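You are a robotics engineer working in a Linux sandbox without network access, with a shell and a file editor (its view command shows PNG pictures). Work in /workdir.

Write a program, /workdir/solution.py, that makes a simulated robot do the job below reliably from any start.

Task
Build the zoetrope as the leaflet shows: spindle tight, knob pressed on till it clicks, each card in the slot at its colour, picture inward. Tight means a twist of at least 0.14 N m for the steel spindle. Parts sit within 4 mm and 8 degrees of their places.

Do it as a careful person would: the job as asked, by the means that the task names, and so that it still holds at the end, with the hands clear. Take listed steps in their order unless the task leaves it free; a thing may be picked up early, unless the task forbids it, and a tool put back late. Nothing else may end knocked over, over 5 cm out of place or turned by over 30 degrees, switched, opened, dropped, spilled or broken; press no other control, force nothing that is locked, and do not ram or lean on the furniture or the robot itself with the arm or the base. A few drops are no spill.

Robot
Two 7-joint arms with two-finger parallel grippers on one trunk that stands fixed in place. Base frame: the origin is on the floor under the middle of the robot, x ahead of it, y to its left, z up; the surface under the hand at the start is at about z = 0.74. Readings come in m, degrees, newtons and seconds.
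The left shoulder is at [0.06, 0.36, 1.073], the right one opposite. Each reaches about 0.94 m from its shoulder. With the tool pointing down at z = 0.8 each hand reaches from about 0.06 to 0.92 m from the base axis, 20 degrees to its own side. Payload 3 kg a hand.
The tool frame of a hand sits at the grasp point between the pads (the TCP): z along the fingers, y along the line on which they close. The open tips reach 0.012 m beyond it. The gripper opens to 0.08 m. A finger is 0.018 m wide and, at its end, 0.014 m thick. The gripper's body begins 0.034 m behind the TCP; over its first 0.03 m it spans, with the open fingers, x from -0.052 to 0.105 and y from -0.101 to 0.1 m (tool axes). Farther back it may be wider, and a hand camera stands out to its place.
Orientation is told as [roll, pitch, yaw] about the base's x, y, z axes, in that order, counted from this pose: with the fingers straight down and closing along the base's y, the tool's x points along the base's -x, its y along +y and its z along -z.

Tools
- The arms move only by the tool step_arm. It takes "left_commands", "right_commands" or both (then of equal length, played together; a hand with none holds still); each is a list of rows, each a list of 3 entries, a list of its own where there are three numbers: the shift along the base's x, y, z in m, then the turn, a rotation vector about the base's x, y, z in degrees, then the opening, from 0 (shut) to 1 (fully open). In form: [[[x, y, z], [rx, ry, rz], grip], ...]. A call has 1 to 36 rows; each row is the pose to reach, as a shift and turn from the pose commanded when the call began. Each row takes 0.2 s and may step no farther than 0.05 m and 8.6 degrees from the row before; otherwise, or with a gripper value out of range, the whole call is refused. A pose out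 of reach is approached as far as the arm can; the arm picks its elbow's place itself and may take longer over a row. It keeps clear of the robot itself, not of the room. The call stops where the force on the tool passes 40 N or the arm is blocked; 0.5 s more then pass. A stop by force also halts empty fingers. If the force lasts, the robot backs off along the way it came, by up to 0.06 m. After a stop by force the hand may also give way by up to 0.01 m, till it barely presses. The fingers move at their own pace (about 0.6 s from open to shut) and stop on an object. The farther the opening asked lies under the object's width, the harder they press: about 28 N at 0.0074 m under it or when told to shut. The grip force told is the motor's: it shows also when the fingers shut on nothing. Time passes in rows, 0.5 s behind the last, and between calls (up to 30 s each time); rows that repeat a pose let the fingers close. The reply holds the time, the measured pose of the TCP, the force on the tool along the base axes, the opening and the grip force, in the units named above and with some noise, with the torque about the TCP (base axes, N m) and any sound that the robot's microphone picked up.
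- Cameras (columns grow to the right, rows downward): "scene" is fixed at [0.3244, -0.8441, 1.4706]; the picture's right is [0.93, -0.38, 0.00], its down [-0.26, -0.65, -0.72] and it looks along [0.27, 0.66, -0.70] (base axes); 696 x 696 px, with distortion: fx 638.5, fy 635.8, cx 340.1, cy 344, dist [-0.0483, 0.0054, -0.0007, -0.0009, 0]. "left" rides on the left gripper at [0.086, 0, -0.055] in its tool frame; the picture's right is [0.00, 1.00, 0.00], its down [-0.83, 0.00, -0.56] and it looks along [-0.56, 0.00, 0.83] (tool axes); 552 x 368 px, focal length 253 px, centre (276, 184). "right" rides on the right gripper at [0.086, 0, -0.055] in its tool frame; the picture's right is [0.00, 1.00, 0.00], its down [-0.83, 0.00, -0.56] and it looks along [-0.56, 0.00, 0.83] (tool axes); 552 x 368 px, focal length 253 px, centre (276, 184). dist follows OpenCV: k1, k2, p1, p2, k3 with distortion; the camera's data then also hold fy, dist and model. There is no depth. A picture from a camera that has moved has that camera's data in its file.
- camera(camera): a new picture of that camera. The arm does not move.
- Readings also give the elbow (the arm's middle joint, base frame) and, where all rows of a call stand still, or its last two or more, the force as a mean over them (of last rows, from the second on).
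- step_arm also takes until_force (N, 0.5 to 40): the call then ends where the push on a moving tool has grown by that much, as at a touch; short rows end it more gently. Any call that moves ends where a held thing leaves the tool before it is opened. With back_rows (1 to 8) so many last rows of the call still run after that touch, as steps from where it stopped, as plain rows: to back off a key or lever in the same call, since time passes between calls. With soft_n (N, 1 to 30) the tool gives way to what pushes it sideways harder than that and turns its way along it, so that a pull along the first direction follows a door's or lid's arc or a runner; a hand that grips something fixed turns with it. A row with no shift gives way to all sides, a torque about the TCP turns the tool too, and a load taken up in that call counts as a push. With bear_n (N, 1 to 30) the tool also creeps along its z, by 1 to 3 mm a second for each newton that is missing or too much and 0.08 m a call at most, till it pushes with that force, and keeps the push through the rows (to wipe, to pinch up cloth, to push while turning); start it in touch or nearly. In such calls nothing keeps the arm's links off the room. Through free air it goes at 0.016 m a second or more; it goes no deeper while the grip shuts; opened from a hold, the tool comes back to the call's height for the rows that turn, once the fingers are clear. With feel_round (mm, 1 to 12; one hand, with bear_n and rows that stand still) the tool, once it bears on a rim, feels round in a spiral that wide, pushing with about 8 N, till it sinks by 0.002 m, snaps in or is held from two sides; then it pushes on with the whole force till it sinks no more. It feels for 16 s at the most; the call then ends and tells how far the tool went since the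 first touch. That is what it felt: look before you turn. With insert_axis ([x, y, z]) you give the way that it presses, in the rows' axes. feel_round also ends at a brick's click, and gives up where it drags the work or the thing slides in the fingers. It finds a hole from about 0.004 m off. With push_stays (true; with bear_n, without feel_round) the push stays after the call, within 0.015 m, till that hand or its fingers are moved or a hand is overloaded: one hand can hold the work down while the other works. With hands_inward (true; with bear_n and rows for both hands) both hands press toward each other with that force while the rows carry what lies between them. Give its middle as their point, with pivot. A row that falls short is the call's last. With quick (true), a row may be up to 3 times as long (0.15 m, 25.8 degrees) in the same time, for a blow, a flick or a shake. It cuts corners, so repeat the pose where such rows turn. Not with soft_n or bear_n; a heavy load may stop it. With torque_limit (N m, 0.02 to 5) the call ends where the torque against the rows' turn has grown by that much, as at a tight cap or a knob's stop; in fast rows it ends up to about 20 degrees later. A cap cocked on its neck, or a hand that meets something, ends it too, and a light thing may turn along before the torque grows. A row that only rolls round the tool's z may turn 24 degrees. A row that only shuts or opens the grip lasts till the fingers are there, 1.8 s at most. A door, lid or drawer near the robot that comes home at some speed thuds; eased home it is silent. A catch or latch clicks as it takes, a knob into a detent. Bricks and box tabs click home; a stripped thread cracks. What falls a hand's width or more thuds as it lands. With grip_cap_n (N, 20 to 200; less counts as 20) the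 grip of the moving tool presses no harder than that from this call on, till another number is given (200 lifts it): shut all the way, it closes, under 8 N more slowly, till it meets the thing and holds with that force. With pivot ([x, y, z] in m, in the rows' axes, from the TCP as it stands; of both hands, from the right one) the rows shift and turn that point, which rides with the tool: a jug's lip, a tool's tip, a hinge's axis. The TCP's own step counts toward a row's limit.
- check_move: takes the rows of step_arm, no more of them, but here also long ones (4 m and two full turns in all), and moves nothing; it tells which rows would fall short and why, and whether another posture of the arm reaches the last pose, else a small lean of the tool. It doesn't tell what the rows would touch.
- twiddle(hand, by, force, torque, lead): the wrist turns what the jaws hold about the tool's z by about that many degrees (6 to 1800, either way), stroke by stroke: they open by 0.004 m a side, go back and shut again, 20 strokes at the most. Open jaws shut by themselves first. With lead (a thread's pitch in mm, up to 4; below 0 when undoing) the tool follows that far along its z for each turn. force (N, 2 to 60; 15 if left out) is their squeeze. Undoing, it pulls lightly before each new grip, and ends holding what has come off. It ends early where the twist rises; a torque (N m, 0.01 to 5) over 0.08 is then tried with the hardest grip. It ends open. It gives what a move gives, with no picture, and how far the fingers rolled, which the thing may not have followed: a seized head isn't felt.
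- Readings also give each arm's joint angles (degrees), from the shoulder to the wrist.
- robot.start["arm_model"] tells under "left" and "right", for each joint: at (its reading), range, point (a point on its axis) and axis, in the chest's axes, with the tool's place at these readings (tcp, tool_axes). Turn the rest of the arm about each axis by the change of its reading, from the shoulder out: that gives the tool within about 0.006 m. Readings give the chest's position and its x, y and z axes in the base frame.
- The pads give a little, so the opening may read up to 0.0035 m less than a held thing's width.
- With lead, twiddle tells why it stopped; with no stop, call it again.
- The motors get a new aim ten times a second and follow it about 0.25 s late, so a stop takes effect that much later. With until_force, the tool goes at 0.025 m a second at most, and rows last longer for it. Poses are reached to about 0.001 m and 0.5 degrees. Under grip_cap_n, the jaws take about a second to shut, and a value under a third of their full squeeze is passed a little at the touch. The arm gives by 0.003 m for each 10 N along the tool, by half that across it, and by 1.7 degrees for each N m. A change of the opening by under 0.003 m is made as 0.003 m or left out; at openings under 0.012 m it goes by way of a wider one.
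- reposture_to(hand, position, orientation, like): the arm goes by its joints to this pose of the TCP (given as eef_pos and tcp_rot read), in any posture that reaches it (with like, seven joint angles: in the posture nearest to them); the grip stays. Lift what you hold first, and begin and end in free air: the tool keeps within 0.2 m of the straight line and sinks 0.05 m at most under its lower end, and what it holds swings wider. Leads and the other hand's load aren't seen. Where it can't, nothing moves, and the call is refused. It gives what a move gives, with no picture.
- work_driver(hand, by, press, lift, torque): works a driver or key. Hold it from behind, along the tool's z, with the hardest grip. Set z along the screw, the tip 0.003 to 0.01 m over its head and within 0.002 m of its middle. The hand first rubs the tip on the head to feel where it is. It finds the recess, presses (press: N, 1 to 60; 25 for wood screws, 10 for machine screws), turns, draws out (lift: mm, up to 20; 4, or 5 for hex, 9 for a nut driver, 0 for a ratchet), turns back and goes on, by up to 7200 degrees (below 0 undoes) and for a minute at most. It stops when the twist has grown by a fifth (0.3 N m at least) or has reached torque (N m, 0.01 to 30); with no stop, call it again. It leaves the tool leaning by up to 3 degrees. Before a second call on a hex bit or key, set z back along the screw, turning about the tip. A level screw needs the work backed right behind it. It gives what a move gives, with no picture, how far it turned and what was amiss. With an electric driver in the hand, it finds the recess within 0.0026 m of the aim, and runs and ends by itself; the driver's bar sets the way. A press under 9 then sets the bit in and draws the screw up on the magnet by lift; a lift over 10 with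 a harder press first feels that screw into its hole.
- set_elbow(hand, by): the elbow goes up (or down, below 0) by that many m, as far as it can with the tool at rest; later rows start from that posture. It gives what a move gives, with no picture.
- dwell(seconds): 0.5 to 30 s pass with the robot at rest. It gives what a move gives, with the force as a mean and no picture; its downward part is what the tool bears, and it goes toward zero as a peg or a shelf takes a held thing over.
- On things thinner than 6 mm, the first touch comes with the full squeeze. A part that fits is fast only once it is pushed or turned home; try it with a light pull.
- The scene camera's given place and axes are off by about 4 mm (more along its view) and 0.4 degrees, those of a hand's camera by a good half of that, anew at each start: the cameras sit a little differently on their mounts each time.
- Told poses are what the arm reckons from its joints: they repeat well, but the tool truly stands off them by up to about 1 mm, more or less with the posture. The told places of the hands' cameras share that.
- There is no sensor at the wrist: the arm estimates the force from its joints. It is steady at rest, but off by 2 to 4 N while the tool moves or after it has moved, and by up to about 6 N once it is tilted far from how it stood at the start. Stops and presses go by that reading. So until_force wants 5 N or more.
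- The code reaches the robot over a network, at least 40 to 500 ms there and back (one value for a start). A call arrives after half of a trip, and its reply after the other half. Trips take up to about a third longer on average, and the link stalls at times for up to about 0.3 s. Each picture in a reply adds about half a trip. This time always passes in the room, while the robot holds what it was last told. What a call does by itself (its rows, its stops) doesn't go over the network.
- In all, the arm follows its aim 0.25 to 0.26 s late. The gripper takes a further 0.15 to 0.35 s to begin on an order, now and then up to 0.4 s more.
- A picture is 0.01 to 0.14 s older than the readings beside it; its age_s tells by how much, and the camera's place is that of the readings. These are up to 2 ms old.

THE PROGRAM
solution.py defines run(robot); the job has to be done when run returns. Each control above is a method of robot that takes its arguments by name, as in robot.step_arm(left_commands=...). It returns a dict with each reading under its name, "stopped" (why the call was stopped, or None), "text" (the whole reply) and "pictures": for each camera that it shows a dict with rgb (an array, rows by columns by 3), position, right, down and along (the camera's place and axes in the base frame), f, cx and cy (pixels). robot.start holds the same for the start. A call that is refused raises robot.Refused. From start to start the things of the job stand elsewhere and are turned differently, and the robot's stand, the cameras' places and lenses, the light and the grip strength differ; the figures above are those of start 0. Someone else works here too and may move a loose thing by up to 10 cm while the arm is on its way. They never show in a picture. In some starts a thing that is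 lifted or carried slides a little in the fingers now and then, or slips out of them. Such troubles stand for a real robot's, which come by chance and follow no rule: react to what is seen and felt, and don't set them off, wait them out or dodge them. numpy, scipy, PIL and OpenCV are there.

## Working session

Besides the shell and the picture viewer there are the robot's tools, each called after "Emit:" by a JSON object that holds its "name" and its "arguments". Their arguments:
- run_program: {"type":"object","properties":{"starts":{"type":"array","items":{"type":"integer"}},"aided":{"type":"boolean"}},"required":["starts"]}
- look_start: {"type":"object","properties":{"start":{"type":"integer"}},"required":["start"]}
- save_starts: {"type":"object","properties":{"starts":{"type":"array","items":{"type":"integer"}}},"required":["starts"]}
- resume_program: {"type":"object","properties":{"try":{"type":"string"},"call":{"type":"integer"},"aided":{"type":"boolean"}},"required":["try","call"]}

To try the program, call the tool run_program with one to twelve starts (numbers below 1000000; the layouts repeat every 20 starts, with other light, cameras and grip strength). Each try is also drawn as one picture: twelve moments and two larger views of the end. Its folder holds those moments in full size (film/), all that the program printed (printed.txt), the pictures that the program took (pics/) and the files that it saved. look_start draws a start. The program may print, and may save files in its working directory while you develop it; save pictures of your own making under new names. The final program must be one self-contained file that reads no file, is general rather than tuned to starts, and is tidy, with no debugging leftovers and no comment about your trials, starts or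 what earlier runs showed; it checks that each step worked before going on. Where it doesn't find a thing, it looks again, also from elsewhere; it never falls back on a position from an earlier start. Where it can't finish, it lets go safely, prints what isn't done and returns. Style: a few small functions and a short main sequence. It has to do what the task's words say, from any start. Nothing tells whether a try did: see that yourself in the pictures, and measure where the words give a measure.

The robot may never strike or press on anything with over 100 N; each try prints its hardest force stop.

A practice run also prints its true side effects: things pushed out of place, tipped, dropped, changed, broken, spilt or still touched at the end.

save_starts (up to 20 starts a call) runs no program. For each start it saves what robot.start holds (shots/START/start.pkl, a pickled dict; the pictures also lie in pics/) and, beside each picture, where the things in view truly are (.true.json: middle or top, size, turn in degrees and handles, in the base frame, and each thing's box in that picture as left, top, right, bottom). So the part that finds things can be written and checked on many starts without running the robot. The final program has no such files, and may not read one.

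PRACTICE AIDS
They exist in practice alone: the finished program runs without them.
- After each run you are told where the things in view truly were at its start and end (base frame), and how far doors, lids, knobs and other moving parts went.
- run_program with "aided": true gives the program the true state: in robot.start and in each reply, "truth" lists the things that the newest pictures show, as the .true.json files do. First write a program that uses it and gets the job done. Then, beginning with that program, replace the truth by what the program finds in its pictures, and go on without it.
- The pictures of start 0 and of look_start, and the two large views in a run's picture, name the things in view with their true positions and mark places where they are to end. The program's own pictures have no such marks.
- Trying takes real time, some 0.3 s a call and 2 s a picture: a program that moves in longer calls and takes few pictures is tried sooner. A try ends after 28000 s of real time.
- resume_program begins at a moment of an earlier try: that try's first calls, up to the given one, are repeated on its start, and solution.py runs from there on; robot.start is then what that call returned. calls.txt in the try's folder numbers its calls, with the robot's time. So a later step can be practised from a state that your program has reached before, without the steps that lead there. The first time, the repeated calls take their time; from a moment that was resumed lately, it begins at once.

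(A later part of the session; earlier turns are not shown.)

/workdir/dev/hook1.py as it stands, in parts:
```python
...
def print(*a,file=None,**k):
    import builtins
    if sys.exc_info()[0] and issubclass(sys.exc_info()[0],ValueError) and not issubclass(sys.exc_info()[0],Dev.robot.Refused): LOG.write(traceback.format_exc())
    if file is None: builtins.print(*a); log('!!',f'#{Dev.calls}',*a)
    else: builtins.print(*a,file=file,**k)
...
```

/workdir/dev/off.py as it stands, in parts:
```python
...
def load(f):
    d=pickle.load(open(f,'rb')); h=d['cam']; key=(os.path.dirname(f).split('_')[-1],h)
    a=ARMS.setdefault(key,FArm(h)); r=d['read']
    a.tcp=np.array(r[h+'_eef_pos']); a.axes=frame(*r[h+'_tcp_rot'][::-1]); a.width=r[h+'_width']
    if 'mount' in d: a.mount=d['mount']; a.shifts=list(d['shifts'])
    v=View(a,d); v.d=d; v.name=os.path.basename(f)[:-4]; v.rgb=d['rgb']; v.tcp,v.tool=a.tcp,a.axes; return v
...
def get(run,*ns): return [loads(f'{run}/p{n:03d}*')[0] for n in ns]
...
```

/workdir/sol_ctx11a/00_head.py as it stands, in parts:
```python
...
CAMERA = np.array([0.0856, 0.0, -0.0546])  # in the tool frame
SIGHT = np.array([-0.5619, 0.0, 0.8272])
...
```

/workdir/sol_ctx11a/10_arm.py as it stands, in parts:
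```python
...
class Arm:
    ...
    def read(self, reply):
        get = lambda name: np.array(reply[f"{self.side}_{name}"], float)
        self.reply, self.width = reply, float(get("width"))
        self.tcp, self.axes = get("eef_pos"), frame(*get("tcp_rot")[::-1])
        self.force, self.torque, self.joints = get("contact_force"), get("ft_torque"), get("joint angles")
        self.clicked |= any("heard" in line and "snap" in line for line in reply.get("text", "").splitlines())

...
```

```bash
cd /workdir; cat > dev/t_ls.py <<'EOF'
exec(open('dev/off.py').read())
run,a,b=sys.argv[1],int(sys.argv[2]),int(sys.argv[3])
for f in sorted(glob.glob(f'runs/{run}/pics/*.png'),key=lambda f:int(os.path.basename(f).split('_')[0])):
    n=int(os.path.basename(f).split('_')[0])
    if a<=n<=b and 'scene' not in f:
        d=json.load(open(f[:-4]+'.json')); cam=np.array([d['right'],d['down'],d['along']]).T
        loc=np.array([[0,1,0],[-SIGHT[2],0,SIGHT[0]],SIGHT]).T; ax=cam@loc.T; tcp=np.array(d['position'])-ax@CAMERA
        ang=Rotation.from_matrix(ax@np.diag([-1.,1,-1])).as_euler('ZYX',degrees=True); al=np.array(d['along']); hit=np.array(d['position'])+al*(.755-d['position'][2])/al[2]
        print(os.path.basename(f)[:-4],tcp.round(3),ang.round(),'aim',hit[:2].round(2),d.get('t',''))
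EOF
ls runs/054_start1033/pics | wc -l; ls runs/054_start1033/pics | sort -n | tail -3; cat runs/054_start1033/pics/$(ls runs/054_start1033/pics | sort -n | grep json | tail -1); python dev/t_ls.py 054_start1033 90 330 | cut -c1-90 | head -150
```

```text
600
957_right.png
960_right.json
960_right.png
{"position": [0.523, 0.056, 0.9999], "right": [0.5424, 0.8402, -0.0004], "down": [0.695, -0.4484, 0.5622], "along": [0.4721, -0.3052, -0.827], "f": 253.3, "cx": 276.0, "cy": 184.0, "age_s": 0.045}095_right [0.596 0.01  0.866] [-75.  -0.  -0.] aim [ 0.6  -0.02] 
099_right [0.595 0.01  0.827] [-125.    0.    0.] aim [0.59 0.01] 
110_right [0.596 0.009 0.818] [-125.    0.    0.] aim [0.6  0.01] 
121_right [0.596 0.01  0.818] [-126.    0.   -0.] aim [0.6  0.01] 
131_right [0.596 0.01  0.816] [-125.   -0.   -0.] aim [0.6  0.02] 
141_right [0.596 0.01  0.814] [-125.    0.   -0.] aim [0.6  0.02] 
151_right [0.596 0.01  0.815] [-125.   -0.   -0.] aim [0.6  0.02] 
162_right [0.596 0.011 0.814] [-126.    0.    0.] aim [0.6  0.02] 
172_right [0.597 0.011 0.9  ] [180.  -0.  -0.] aim [0.55 0.01] 
180_right [0.596 0.01  0.9  ] [180.   0.   0.] aim [0.55 0.01] 
201_right [ 0.724 -0.371  0.863] [-38. -10.  -0.] aim [ 0.76 -0.4 ] 
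203_right [ 0.721 -0.416  0.862] [ 32. -10.  -0.] aim [ 0.76 -0.39] 
205_right [ 0.753 -0.396  0.816] [-0. -0.  0.] aim [ 0.75 -0.4 ] 
213_left [0.596 0.011 0.877] [0. 0. 0.] aim [0.63 0.01] 
215_left [0.596 0.011 0.878] [-60.  -0.   0.] aim [ 0.61 -0.02] 
217_left [0.596 0.012 0.878] [-120.    0.   -0.] aim [ 0.58 -0.02] 
223_right [ 0.723 -0.372  0.862] [-38. -10.  -0.] aim [ 0.76 -0.4 ] 
225_right [ 0.72  -0.417  0.863] [ 32. -10.  -0.] aim [ 0.76 -0.39] 
227_right [ 0.664 -0.412  0.863] [-42. -10.  -0.] aim [ 0.7  -0.45] 
229_right [ 0.658 -0.456  0.862] [ 28. -10.   0.] aim [ 0.7  -0.43] 
231_right [ 0.693 -0.438  0.817] [ 0.  0. -0.] aim [ 0.69 -0.44] 
236_right [ 0.694 -0.438  0.771] [ 0.  0. -0.] aim [ 0.66 -0.44] 
239_right [0.597 0.01  0.878] [34. -0.  0.] aim [0.63 0.03] 
246_right [0.597 0.01  0.878] [35. -0.  0.] aim [0.63 0.03] 
249_right [ 0.628 -0.262  0.862] [-27. -10.  -0.] aim [ 0.67 -0.28] 
251_right [ 0.634 -0.306  0.862] [ 42. -10.  -0.] aim [ 0.67 -0.27] 
253_right [ 0.662 -0.28   0.825] [0. 0. 0.] aim [ 0.66 -0.28] 
257_right [ 0.662 -0.281  0.78 ] [0. 0. 0.] aim [ 0.63 -0.28] 
262_right [0.596 0.01  0.882] [-151.   -0.   -0.] aim [ 0.56 -0.01] 
272_right [0.597 0.011 0.909] [-150.    0.   -0.] aim [ 0.55 -0.02] 
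276_right [ 0.456 -0.483  0.862] [-55. -10.  -0.] aim [ 0.48 -0.52] 
278_right [ 0.441 -0.525  0.862] [ 14. -10.   0.] aim [ 0.49 -0.51] 
280_right [ 0.477 -0.515  0.806] [-0. -0. -0.] aim [ 0.46 -0.52] 
284_right [ 0.477 -0.515  0.762] [-0. -0. -0.] aim [ 0.43 -0.52] 
287_right [ 0.5   -0.02   1.041] [-0.  0. 90.] aim [-401.63 -591.03] 
295_left [0.499 0.002 1.041] [-175.   90.   95.] aim [ 0.5  -0.49] 
303_left [0.596 0.011 0.893] [-33.   0.   0.] aim [ 0.63 -0.01] 
314_left [0.596 0.012 0.922] [-33.  -0.   0.] aim [ 0.65 -0.02] 
316_left [0.593 0.011 0.91 ] [-33.  -0.   0.] aim [ 0.64 -0.02] 
325_left [0.456 0.375 0.873] [-94.  -0.   0.] aim [0.45 0.34] 
```

View /workdir/runs/054_start1033/film.png

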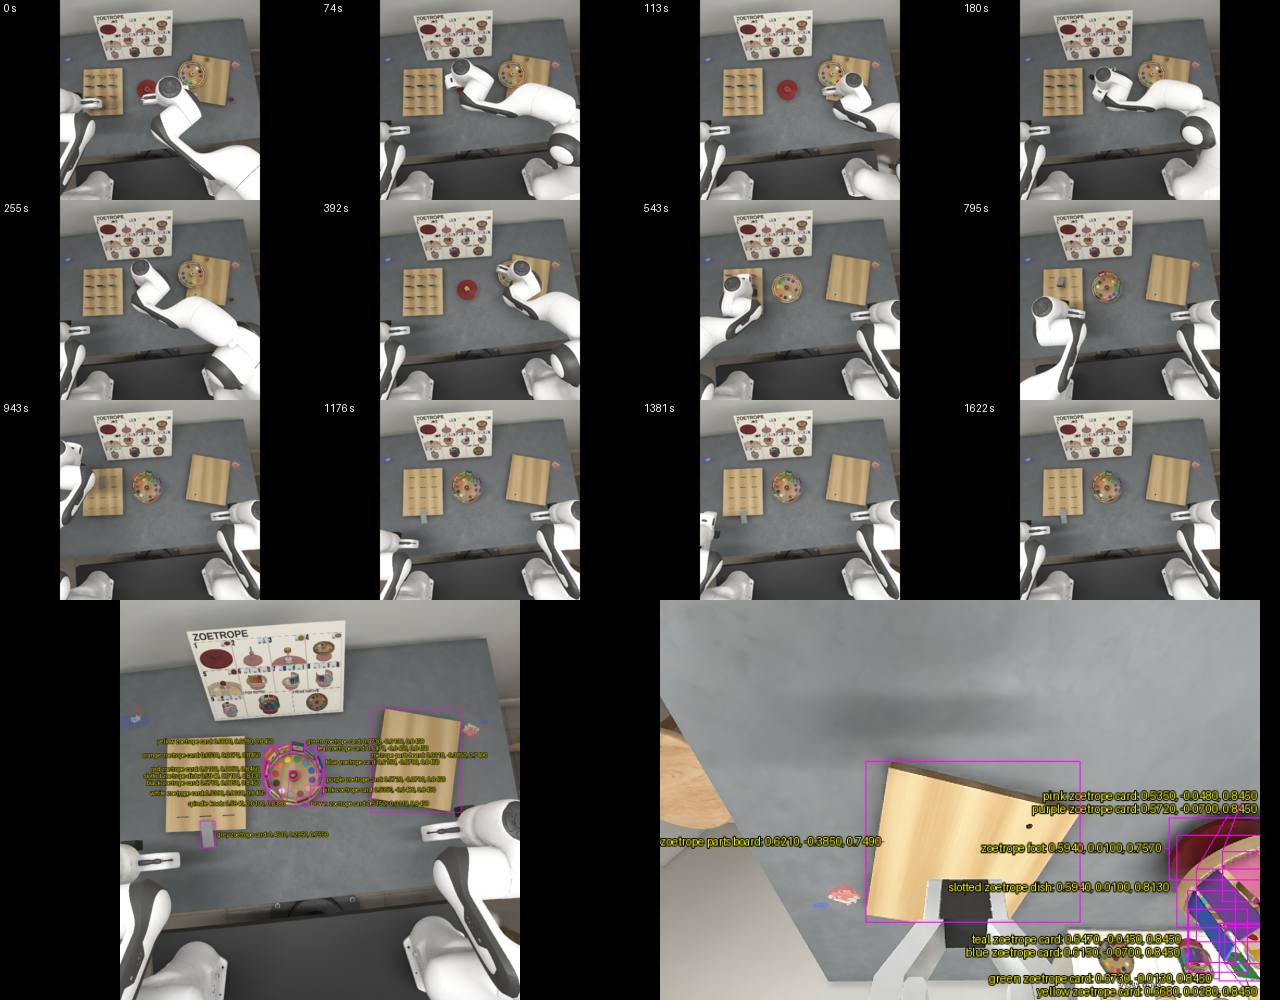

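```bash
cd /workdir && python dev/t_ls.py 054_start1033 480 720 | cut -c1-90 | awk 'NR>8' | head -90; sed -n '600,680p' runs/054_start1033/calls.txt | awk '{printf "%s:%s:%s ", $1,$2,substr($4,1,3)}'
```

```text
504_left [0.615 0.211 0.99 ] [-15.  -0.   0.] aim [0.72 0.18] 
506_left [0.455 0.211 0.99 ] [-15.  -0.   0.] aim [0.56 0.18] 
511_right [ 0.545 -0.024  1.013] [35. 10.  0.] aim [0.6  0.02] 
513_right [ 0.576 -0.003  0.931] [35. 10.  0.] aim [0.61 0.02] 
517_left [0.635 0.155 0.972] [-140.   10.   -0.] aim [0.59 0.12] 
519_left [0.595 0.174 0.973] [-90.  10.  -0.] aim [0.59 0.12] 
521_left [0.555 0.155 0.972] [-40.  10.  -0.] aim [0.59 0.12] 
523_left [0.739 0.257 0.972] [-162.   10.   -0.] aim [0.69 0.24] 
525_left [0.709 0.289 0.973] [-112.   10.   -0.] aim [0.69 0.24] 
527_left [0.665 0.287 0.972] [-63.  10.   0.] aim [0.69 0.24] 
530_left [0.719 0.315 0.999] [-156.   10.   -0.] aim [0.66 0.29] 
532_left [0.686 0.343 0.998] [-105.   10.   -0.] aim [0.67 0.28] 
534_left [0.642 0.335 0.998] [-55.  10.   0.] aim [0.68 0.28] 
536_left [0.448 0.229 0.874] [-94.   0.  -0.] aim [0.45 0.2 ] 
541_left [0.502 0.226 0.854] [-94.   0.  -0.] aim [0.5  0.21] 
543_left [0.615 0.088 0.917] [-16.  -0.  -0.] aim [0.67 0.07] 
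551_left [0.595 0.011 0.945] [45. -0.  0.] aim [0.65 0.07] 
553_left [0.584 0.293 0.874] [-94.  -0.   0.] aim [0.58 0.26] 
559_left [0.639 0.289 0.854] [-94.  -0.  -0.] aim [0.64 0.27] 
561_left [0.574 0.088 0.916] [15.  0.  0.] aim [0.63 0.1 ] 
568_left [0.595 0.011 0.945] [15.  0.  0.] aim [0.67 0.03] 
570_left [0.475 0.45  0.99 ] [-30.  -0.   0.] aim [0.57 0.39] 
572_left [0.636 0.45  0.99 ] [-30.  -0.   0.] aim [0.73 0.39] 
574_left [0.636 0.25  0.99 ] [-30.  -0.   0.] aim [0.73 0.19] 
576_left [0.475 0.25  0.99 ] [-30.  -0.   0.] aim [0.57 0.19] 
580_right [ 0.545 -0.024  1.013] [35. 10. -0.] aim [0.6  0.02] 
582_right [ 0.576 -0.004  0.93 ] [35. 10. -0.] aim [0.6  0.02] 
586_left [0.72  0.314 0.998] [-155.   10.    0.] aim [0.66 0.29] 
589_left [0.686 0.343 0.998] [-105.   10.    0.] aim [0.67 0.28] 
591_left [0.643 0.336 0.998] [-55.  10.   0.] aim [0.68 0.28] 
598_left [0.473 0.341 0.975] [-114.   10.    0.] aim [0.45 0.29] 
600_left [0.429 0.341 0.976] [-63.  10.  -0.] aim [0.45 0.29] 
602_left [0.402 0.305 0.976] [-13.  10.   0.] aim [0.46 0.29] 
604_left [0.528 0.341 0.975] [-122.   10.   -0.] aim [0.5  0.29] 
606_left [0.484 0.346 0.976] [-72.  10.   0.] aim [0.5  0.29] 
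608_left [0.452 0.315 0.976] [-22.  10.   0.] aim [0.5 0.3] 
615_left [0.382 0.348 0.975] [-102.   10.   -0.] aim [0.37 0.29] 
617_left [0.339 0.337 0.975] [-52.  10.   0.] aim [0.37 0.29] 
619_left [0.319 0.299 0.976] [-2. 10.  0.] aim [0.38 0.3 ] 
621_left [0.471 0.344 0.972] [-113.   10.   -0.] aim [0.45 0.3 ] 
623_left [0.426 0.343 0.972] [-63.  10.   0.] aim [0.45 0.3 ] 
625_left [0.4   0.308 0.972] [-13.  10.   0.] aim [0.45 0.3 ] 
628_right [0.595 0.009 0.945] [86.  0.  0.] aim [0.6  0.09] 
630_right [0.595 0.01  0.945] [26.  0.  0.] aim [0.67 0.04] 
632_right [0.595 0.009 0.945] [-34.   0.  -0.] aim [ 0.66 -0.04] 
636_left [0.435 0.373 0.99 ] [-0.  0. -0.] aim [0.55 0.37] 
638_left [0.596 0.371 0.99 ] [-0. -0.  0.] aim [0.71 0.37] 
640_left [0.596 0.171 0.99 ] [-0. -0.  0.] aim [0.71 0.17] 
643_left [0.436 0.171 0.99 ] [-0. -0.  0.] aim [0.55 0.17] 
645_left [0.378 0.396 0.972] [-106.   10.   -0.] aim [0.36 0.34] 
647_left [0.334 0.389 0.972] [-55.  10.   0.] aim [0.37 0.35] 
649_left [0.311 0.351 0.972] [-6. 10.  0.] aim [0.36 0.35] 
651_left [0.448 0.352 0.994] [-111.   10.    0.] aim [0.43 0.29] 
653_left [0.404 0.349 0.994] [-61.  10.  -0.] aim [0.43 0.29] 
655_left [0.378 0.313 0.993] [-11.  10.  -0.] aim [0.44 0.3 ] 
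658_right [0.595 0.009 0.945] [87.  0. -0.] aim [0.6  0.09] 
660_right [0.594 0.009 0.945] [27. -0.  0.] aim [0.67 0.05] 
662_right [0.595 0.009 0.945] [-33.   0.   0.] aim [ 0.66 -0.03] 
666_left [0.456 0.412 0.99 ] [-15.   0.   0.] aim [0.56 0.38] 
668_left [0.616 0.411 0.99 ] [-15.  -0.   0.] aim [0.72 0.38] 
670_left [0.616 0.211 0.99 ] [-15.  -0.   0.] aim [0.72 0.18] 
672_left [0.456 0.212 0.99 ] [-15.   0.   0.] aim [0.56 0.18] 
675_left [0.377 0.397 0.972] [-106.   10.   -0.] aim [0.36 0.35] 
677_left [0.334 0.39  0.973] [-56.  10.   0.] aim [0.36 0.34] 
679_left [0.312 0.351 0.973] [-6. 10.  0.] aim [0.37 0.35] 
681_left [0.447 0.353 0.995] [-111.   10.   -0.] aim [0.42 0.29] 
683_left [0.403 0.349 0.995] [-61.  10.  -0.] aim [0.43 0.29] 
685_left [0.378 0.313 0.995] [-10.  10.   0.] aim [0.44 0.3 ] 
688_right [0.595 0.009 0.945] [87. -0. -0.] aim [0.6  0.09] 
690_right [0.594 0.011 0.945] [27.  0. -0.] aim [0.67 0.05] 
692_right [0.595 0.01  0.945] [-33.   0.   0.] aim [ 0.66 -0.03] 
696_left [0.476 0.452 0.99 ] [-30.   0.  -0.] aim [0.57 0.4 ] 
698_left [0.636 0.451 0.99 ] [-30.   0.  -0.] aim [0.73 0.4 ] 
700_left [0.636 0.251 0.99 ] [-30.   0.  -0.] aim [0.73 0.19] 
702_left [0.476 0.252 0.99 ] [-30.  -0.  -0.] aim [0.57 0.2 ] 
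704_left [0.377 0.397 0.972] [-106.   10.    0.] aim [0.36 0.34] 
706_left [0.334 0.39  0.972] [-56.  10.   0.] aim [0.36 0.35] 
709_left [0.311 0.351 0.972] [-6. 10.  0.] aim [0.37 0.35] 
711_left [0.448 0.353 0.994] [-111.   10.   -0.] aim [0.43 0.29] 
713_left [0.403 0.349 0.994] [-61.  10.   0.] aim [0.43 0.29] 
715_left [0.378 0.313 0.995] [-11.  10.   0.] aim [0.44 0.3 ] 
718_right [0.595 0.009 0.945] [87.  0.  0.] aim [0.6  0.09] 
720_right [0.595 0.01  0.945] [27. -0.  0.] aim [0.67 0.05] 
600:1080.0:ste 601:1080.0:cam 602:1085.4:ste 603:1087.8:ste 604:1087.8:cam 605:1090.7:ste 606:1090.8:cam 607:1093.7:ste 608:1093.7:cam 609:1094.8:ste 610:1097.4:rep 611:1099.0:ste 612:1099.0:cam 613:1101.0:ste 614:1101.1:cam 615:1103.5:ste 616:1103.5:cam 617:1105.5:ste 618:1105.6:cam 619:1116.3:ste 620:1116.4:cam 621:1119.0:ste 622:1119.1:cam 623:1121.7:ste 624:1121.7:cam 625:1129.1:ste 626:1129.2:cam 627:1131.8:ste 628:1131.9:cam 629:1134.5:ste 630:1134.5:cam 631:1140.3:ste 632:1142.7:ste 633:1142.7:cam 634:1145.6:ste 635:1145.7:cam 636:1148.5:ste 637:1148.6:cam 638:1149.9:ste 639:1152.5:rep 640:1154.5:ste 641:1154.5:cam 642:1156.5:ste 643:1156.6:cam 644:1158.8:ste 645:1158.8:cam 646:1160.8:ste 647:1160.9:cam 648:1171.0:ste 649:1171.1:cam 650:1173.7:ste 651:1173.7:cam 652:1176.3:ste 653:1176.4:cam 654:1184.2:ste 655:1184.3:cam 656:1186.9:ste 657:1187.0:cam 658:1189.6:ste 659:1189.6:cam 660:1195.5:ste 661:1197.9:ste 662:1197.9:cam 663:1200.8:ste 664:1200.8:cam 665:1203.8:ste 666:1203.8:cam 667:1204.9:ste 668:1207.5:rep 669:1208.6:ste 670:1208.8:cam 671:1210.8:ste 672:1210.8:cam 673:1213.0:ste 674:1213.1:cam 675:1215.1:ste 676:1215.1:cam 677:1223.4:ste 678:1223.4:cam 679:1226.0:ste 680:1226.1:cam 
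```

```bash
cd /workdir; wc -l sol/*.py; cat sol/00_head.py sol/10_arm.py
```

```text
   38 sol/00_head.py
  186 sol/10_arm.py
   63 sol/20_view.py
  212 sol/30_shapes.py
  291 sol/40_find.py
  225 sol/50_bench.py
  245 sol/60_hands.py
  171 sol/65_fallen.py
  252 sol/70_steps.py
   57 sol/90_main.py
 1740 total
"""Builds the zoetrope: spindle, brass ring, dish, knob, then the twelve cards.

Every part is found and measured with the hands' cameras, by fitting its outline to the pictures.
Lengths are in metres and angles in degrees; a tool's orientation is (yaw, pitch, roll).
"""
from collections import namedtuple
from contextlib import suppress
from copy import copy
from itertools import product

import cv2
import numpy as np
from scipy.optimize import least_squares, linear_sum_assignment
from scipy.spatial.transform import Rotation

UP = np.array([0.0, 0.0, 1.0])
TABLE, BOARD, RACK_TOP = 0.74, 0.758, 0.83  # heights of the table, the boards and the racked cards
SEATS = {"spindle": 0.781, "ring": 0.793, "dish": 0.798, "knob": 0.838, "card": 0.887}  # origins' heights when built
SPINDLE_TIP, THREAD, PITCH, SLOT_RING = 0.84, 0.0085, 0.00125, 0.079
COLOURS = {  # in the leaflet's order, which is the dots' order clockwise; as L, a, b
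    "red": (48, 59, 34), "orange": (64, 33, 57), "yellow": (82, -5, 73), "green": (51, -42, 30),
    "teal": (55, -29, -10), "blue": (40, 18, -53), "purple": (43, 39, -43), "pink": (74, 36, -5),
    "brown": (38, 15, 23), "grey": (61, -1, -3), "white": (89, 0, 0), "black": (23, 0, -2)}
TONES = np.array(list(COLOURS.values()), float)
BALL = 0.2  # the least difference in redness between the ball in a card's picture and its ground
FEED = 105  # the heading, from the dish's middle, of the slot that is being filled
LANE = 0.37  # the x of the free lane along the table's front
CAMERA = np.array([0.0856, 0.0, -0.0546])  # in the tool frame
SIGHT = np.array([-0.5619, 0.0, 0.8272])
FINGER = [(0.0005, 0.0105), (0.014, 0.0105), (0.017, -0.008), (0.028, -0.028), (0.028, -0.045), (0.0005, -0.045)]


class Mishap(Exception):
    """A step did not go as it should; it may be tried again."""


class Blocked(Exception):
    """A step cannot be done as things stand; it is left for later."""


def frame(yaw, pitch=0.0, roll=0.0):
    """Tool axes (columns) for the given angles; a pitch over 0 raises the camera's side."""
    turn = Rotation.from_euler("ZYX", [yaw, pitch, roll], degrees=True)
    return turn.as_matrix() @ np.diag([-1.0, 1.0, -1.0])


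def heading(vector):
    return np.degrees(np.arctan2(vector[1], vector[0]))


def wrapped(angle, middle=0.0):
    return middle + (angle - middle + 180) % 360 - 180


class Arm:
    """One arm: tracks its commanded pose, its camera's mount and what it holds."""

    def __init__(self, robot, side):
        self.robot, self.side, self.queue = robot, side, []
        self.sign = 1 if side == "right" else -1
        self.shoulder, self.home = np.array([[0.06, -0.36, 1.073], [0.38, -0.38, 0.99]]) * [1, self.sign, 1]
        self.mount, self.shifts = np.zeros(6), []
        self.held, self.looks, self.grip_width, self.clicked = None, None, 0.0, False
        self.read(robot.start)
        self.pos, self.rot, self.gap = self.tcp, self.axes, self.width
        self.ang = np.array(robot.start[side + "_tcp_rot"][::-1], float)

    def read(self, reply):
        get = lambda name: np.array(reply[f"{self.side}_{name}"], float)
        self.reply, self.width = reply, float(get("width"))
        self.tcp, self.axes = get("eef_pos"), frame(*get("tcp_rot")[::-1])
        self.force, self.torque, self.joints = get("contact_force"), get("ft_torque"), get("joint angles")
        self.clicked |= any("heard" in line and "snap" in line for line in reply.get("text", "").splitlines())

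    def easy_yaw(self, pos):
        """The yaw at which the wrist is in the middle of its range; it turns 160 degrees either way."""
        return heading(pos - self.shoulder) + 45 * self.sign

    def spare(self, pos, ang=(0.0,)):
        """How much farther than to this pose the arm could stretch."""
        along = frame(*ang)[:, 2]
        wrist = pos - 0.207 * along - self.shoulder
        return 0.719 - np.hypot(np.linalg.norm(np.cross(wrist, along)) - 0.088, wrist @ along)

    def above(self, height):
        """The point over the tool at a height, or nearer to the shoulder if that is out of reach."""
        pos = np.r_[self.pos[:2], height]
        return pos + 1.2 * min(self.spare(pos, self.ang), 0) * unit((pos - self.shoulder) * [1, 1, 0])

    def plan(self, pos=None, ang=None, gap=None, step=0.045, turn=8.3, hold=0):
        """Queue a straight leg that speeds up and slows down over two rows."""
        pos0, ang0, gap0 = self.queue[-1] if self.queue else (self.pos, self.ang, self.gap)
        pos = pos0 if pos is None else np.array(pos, float)
        ang = ang0 if ang is None else np.r_[ang, 0.0, 0.0][:3]
        gap = gap0 if gap is None else gap
        length = max(np.linalg.norm(pos - pos0) / step, np.linalg.norm(ang - ang0) / turn)
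        for count in range(1, 999):
            share = np.minimum(np.minimum(np.arange(count), np.arange(count)[::-1]) + 1.0, 3.0)
            if length * share.max() <= share.sum():
                break
        for s in np.r_[np.cumsum(share) / share.sum(), np.ones(hold)]:
            self.queue.append((pos0 + s * (pos - pos0), ang0 + s * (ang - ang0), gap))
        return self

    def play(self, **options):
        """Send the queued rows. Tells whether they ended at a touch; any other stop is a mishap."""
        queue, self.queue = self.queue, []
        while queue:
            count = 1
            while count < min(36, len(queue)) and np.linalg.norm(queue[count][1] - self.ang) < 175:
                count += 1
            part, queue, start = queue[:count], queue[count:], self.pos
            rows = [[list(pos - self.pos),
                     list(Rotation.from_matrix(frame(*ang) @ self.rot.T).as_rotvec(degrees=True)),
                     float(np.clip(gap / 0.08, 0, 1))] for pos, ang, gap in part]
            self.read(self.robot.step_arm(**{self.side + "_commands": rows}, **options))
            self.pos, self.ang, self.gap = part[-1]
            self.rot, stopped = frame(*self.ang), self.reply["stopped"]
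            if stopped and "row's line" in stopped:
                way = unit(self.pos - start)
                self.pos = start + way * (way @ (self.tcp - start))
                return True
            if stopped or any(key.startswith(self.side + " hand out of reach") for key in self.reply):
                short = np.linalg.norm(self.pos - self.tcp) > 0.004 or np.linalg.norm(self.rot - self.axes) > 0.07
                self.halt([ang for _, ang, _ in part])
                if (stopped or short) and "feel_round" not in options:
                    raise Mishap(f"the {self.side} arm " + (stopped or "does not reach"))
        return False

    def halt(self, guesses):
        """After a stop the commanded pose is the measured one; its angles are near one of the guesses."""
        miss = lambda ang: (frame(*ang) - self.axes).ravel()
        near = min(guesses, key=lambda ang: np.linalg.norm(miss(ang)))
        self.pos, self.rot, self.ang = self.tcp, self.axes, least_squares(miss, near).x

    def move(self, pos=None, ang=None, gap=None, step=0.045, turn=8.3, hold=0, **options):
        return self.plan(pos, ang, gap, step, turn, hold).play(**options)

    def resync(self):
        """In free air the commanded pose is the measured one, but for the motors' small error."""
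        miss, twist = self.tcp - self.pos, Rotation.from_matrix(self.axes @ self.rot.T).as_rotvec()
        self.pos = self.pos + miss * (1.0 if np.linalg.norm(miss) > 0.0013 else 0.3)
        self.rot = Rotation.from_rotvec(twist * (1.0 if np.linalg.norm(twist) > 0.018 else 0.3)).as_matrix() @ self.rot

    def free(self, pos=None, ang=None, gap=None, step=0.045, turn=8.3):
        """A straight move that ends in free air."""
        self.move(pos, ang, gap, step, turn, hold=1)
        self.resync()

    def reposture(self, pos, ang):
        """Go by the joints to a pose high over the table, in the arm's natural posture."""
        bearing, ang = heading(pos - self.shoulder), np.r_[ang, 0.0, 0.0][:3]
        like = [bearing * self.sign, 20, 0, 120, 0, 50, (bearing - ang[0]) * self.sign]
        self.read(self.robot.reposture_to(hand=self.side, position=list(pos), orientation=list(ang[::-1]), like=like))
        self.pos, self.rot, self.ang = self.tcp, self.axes, ang
        if self.reply["stopped"]:
            roll, pitch, yaw = self.reply[self.side + "_tcp_rot"]
            self.halt([[wrapped(yaw, heading(self.tcp - self.shoulder) - self.joints[6] * self.sign), pitch, roll]])
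            raise Mishap(f"the {self.side} arm " + self.reply["stopped"])

    def swing(self, pos, ang):
        """Reposture to a pose, by way of an easy one if there is no direct way."""
        high = np.r_[pos[:2], 1.04]
        for detour in [], [(high, [self.easy_yaw(high)])], [(self.home + 0.05 * UP, [0])]:
            with suppress(self.robot.Refused):
                for pose in detour + [(pos, ang)]:
                    self.reposture(*pose)
                return
        raise Mishap(f"the {self.side} arm finds no way")

    def unwind(self, twist=80):
        """Bring the arm back to its natural posture if its upper part has twisted out of it."""
        if abs(self.joints[2]) > twist:
            self.free(self.above(max(self.pos[2], 1.03)))
            with suppress(self.robot.Refused):
                self.reposture(self.pos, self.ang)

    def go(self, pos, ang, gap=None, over=0.92):
        """Travel: up to a safe height, across and down."""
        ang = np.r_[ang, 0.0, 0.0][:3]
        if np.linalg.norm((pos - self.pos)[:2]) > 0.015 or np.linalg.norm(ang - self.ang) > 15:
            self.unwind()
            if self.pos[2] < over - 0.005:
                self.plan(self.above(over))
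            if pos[2] < over - 0.005:
                self.plan([*pos[:2], over], ang, gap)
        self.free(pos, ang, gap)

    def circle(self, middle, turn):
        """Go slowly round an upright axis, the tool turning along."""
        for angle in np.r_[np.linspace(0, turn, int(abs(turn) / 3) + 2), turn]:
            self.queue.append((middle + turned(angle) @ (self.pos - middle), self.ang + [angle, 0, 0], self.gap))
        self.play()

    def touch(self, pos, force=6.0):
        """Move slowly and straight till the tool meets something; tells whether it did."""
        return self.move(pos, step=0.005, until_force=force)

    def jaws(self, gap, **options):
        self.move(gap=gap, **options)

    def park(self):
        self.free(self.above(max(self.pos[2], 0.99)))
        self.swing(self.home, [0])

    def look(self):
        return View(self, self.robot.camera(camera=self.side)["pictures"][self.side])

    def look_at(self, point, yaw, pitch, distance):
        """Aim the camera at a point, at another pitch if the arm does not reach otherwise."""
        place = lambda tilt: point - frame(yaw, tilt) @ (CAMERA + distance * SIGHT)
        tilts = sorted([pitch, *range(-20, 41, 5)], key=lambda tilt: abs(tilt - pitch))
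        tilt = max(tilts, key=lambda tilt: min(self.spare(place(tilt), (yaw, tilt)), 0.015))
        self.go(place(tilt), (yaw, tilt), over=0.86)
        return self.look()

    def in_tool(self, part):
        """A part's pose in the tool frame, centred between the pads."""
        return Part(part.shape, (part.pos - self.tcp) @ self.axes * [1, 0, 1], self.axes.T @ part.rot, part.score)

    def carried(self, part=None):
        """The held part, or another pose in the tool frame, in the base frame."""
        part = part or self.held
        return Part(part.shape, self.tcp + self.axes @ part.pos, self.axes @ part.rot)
```

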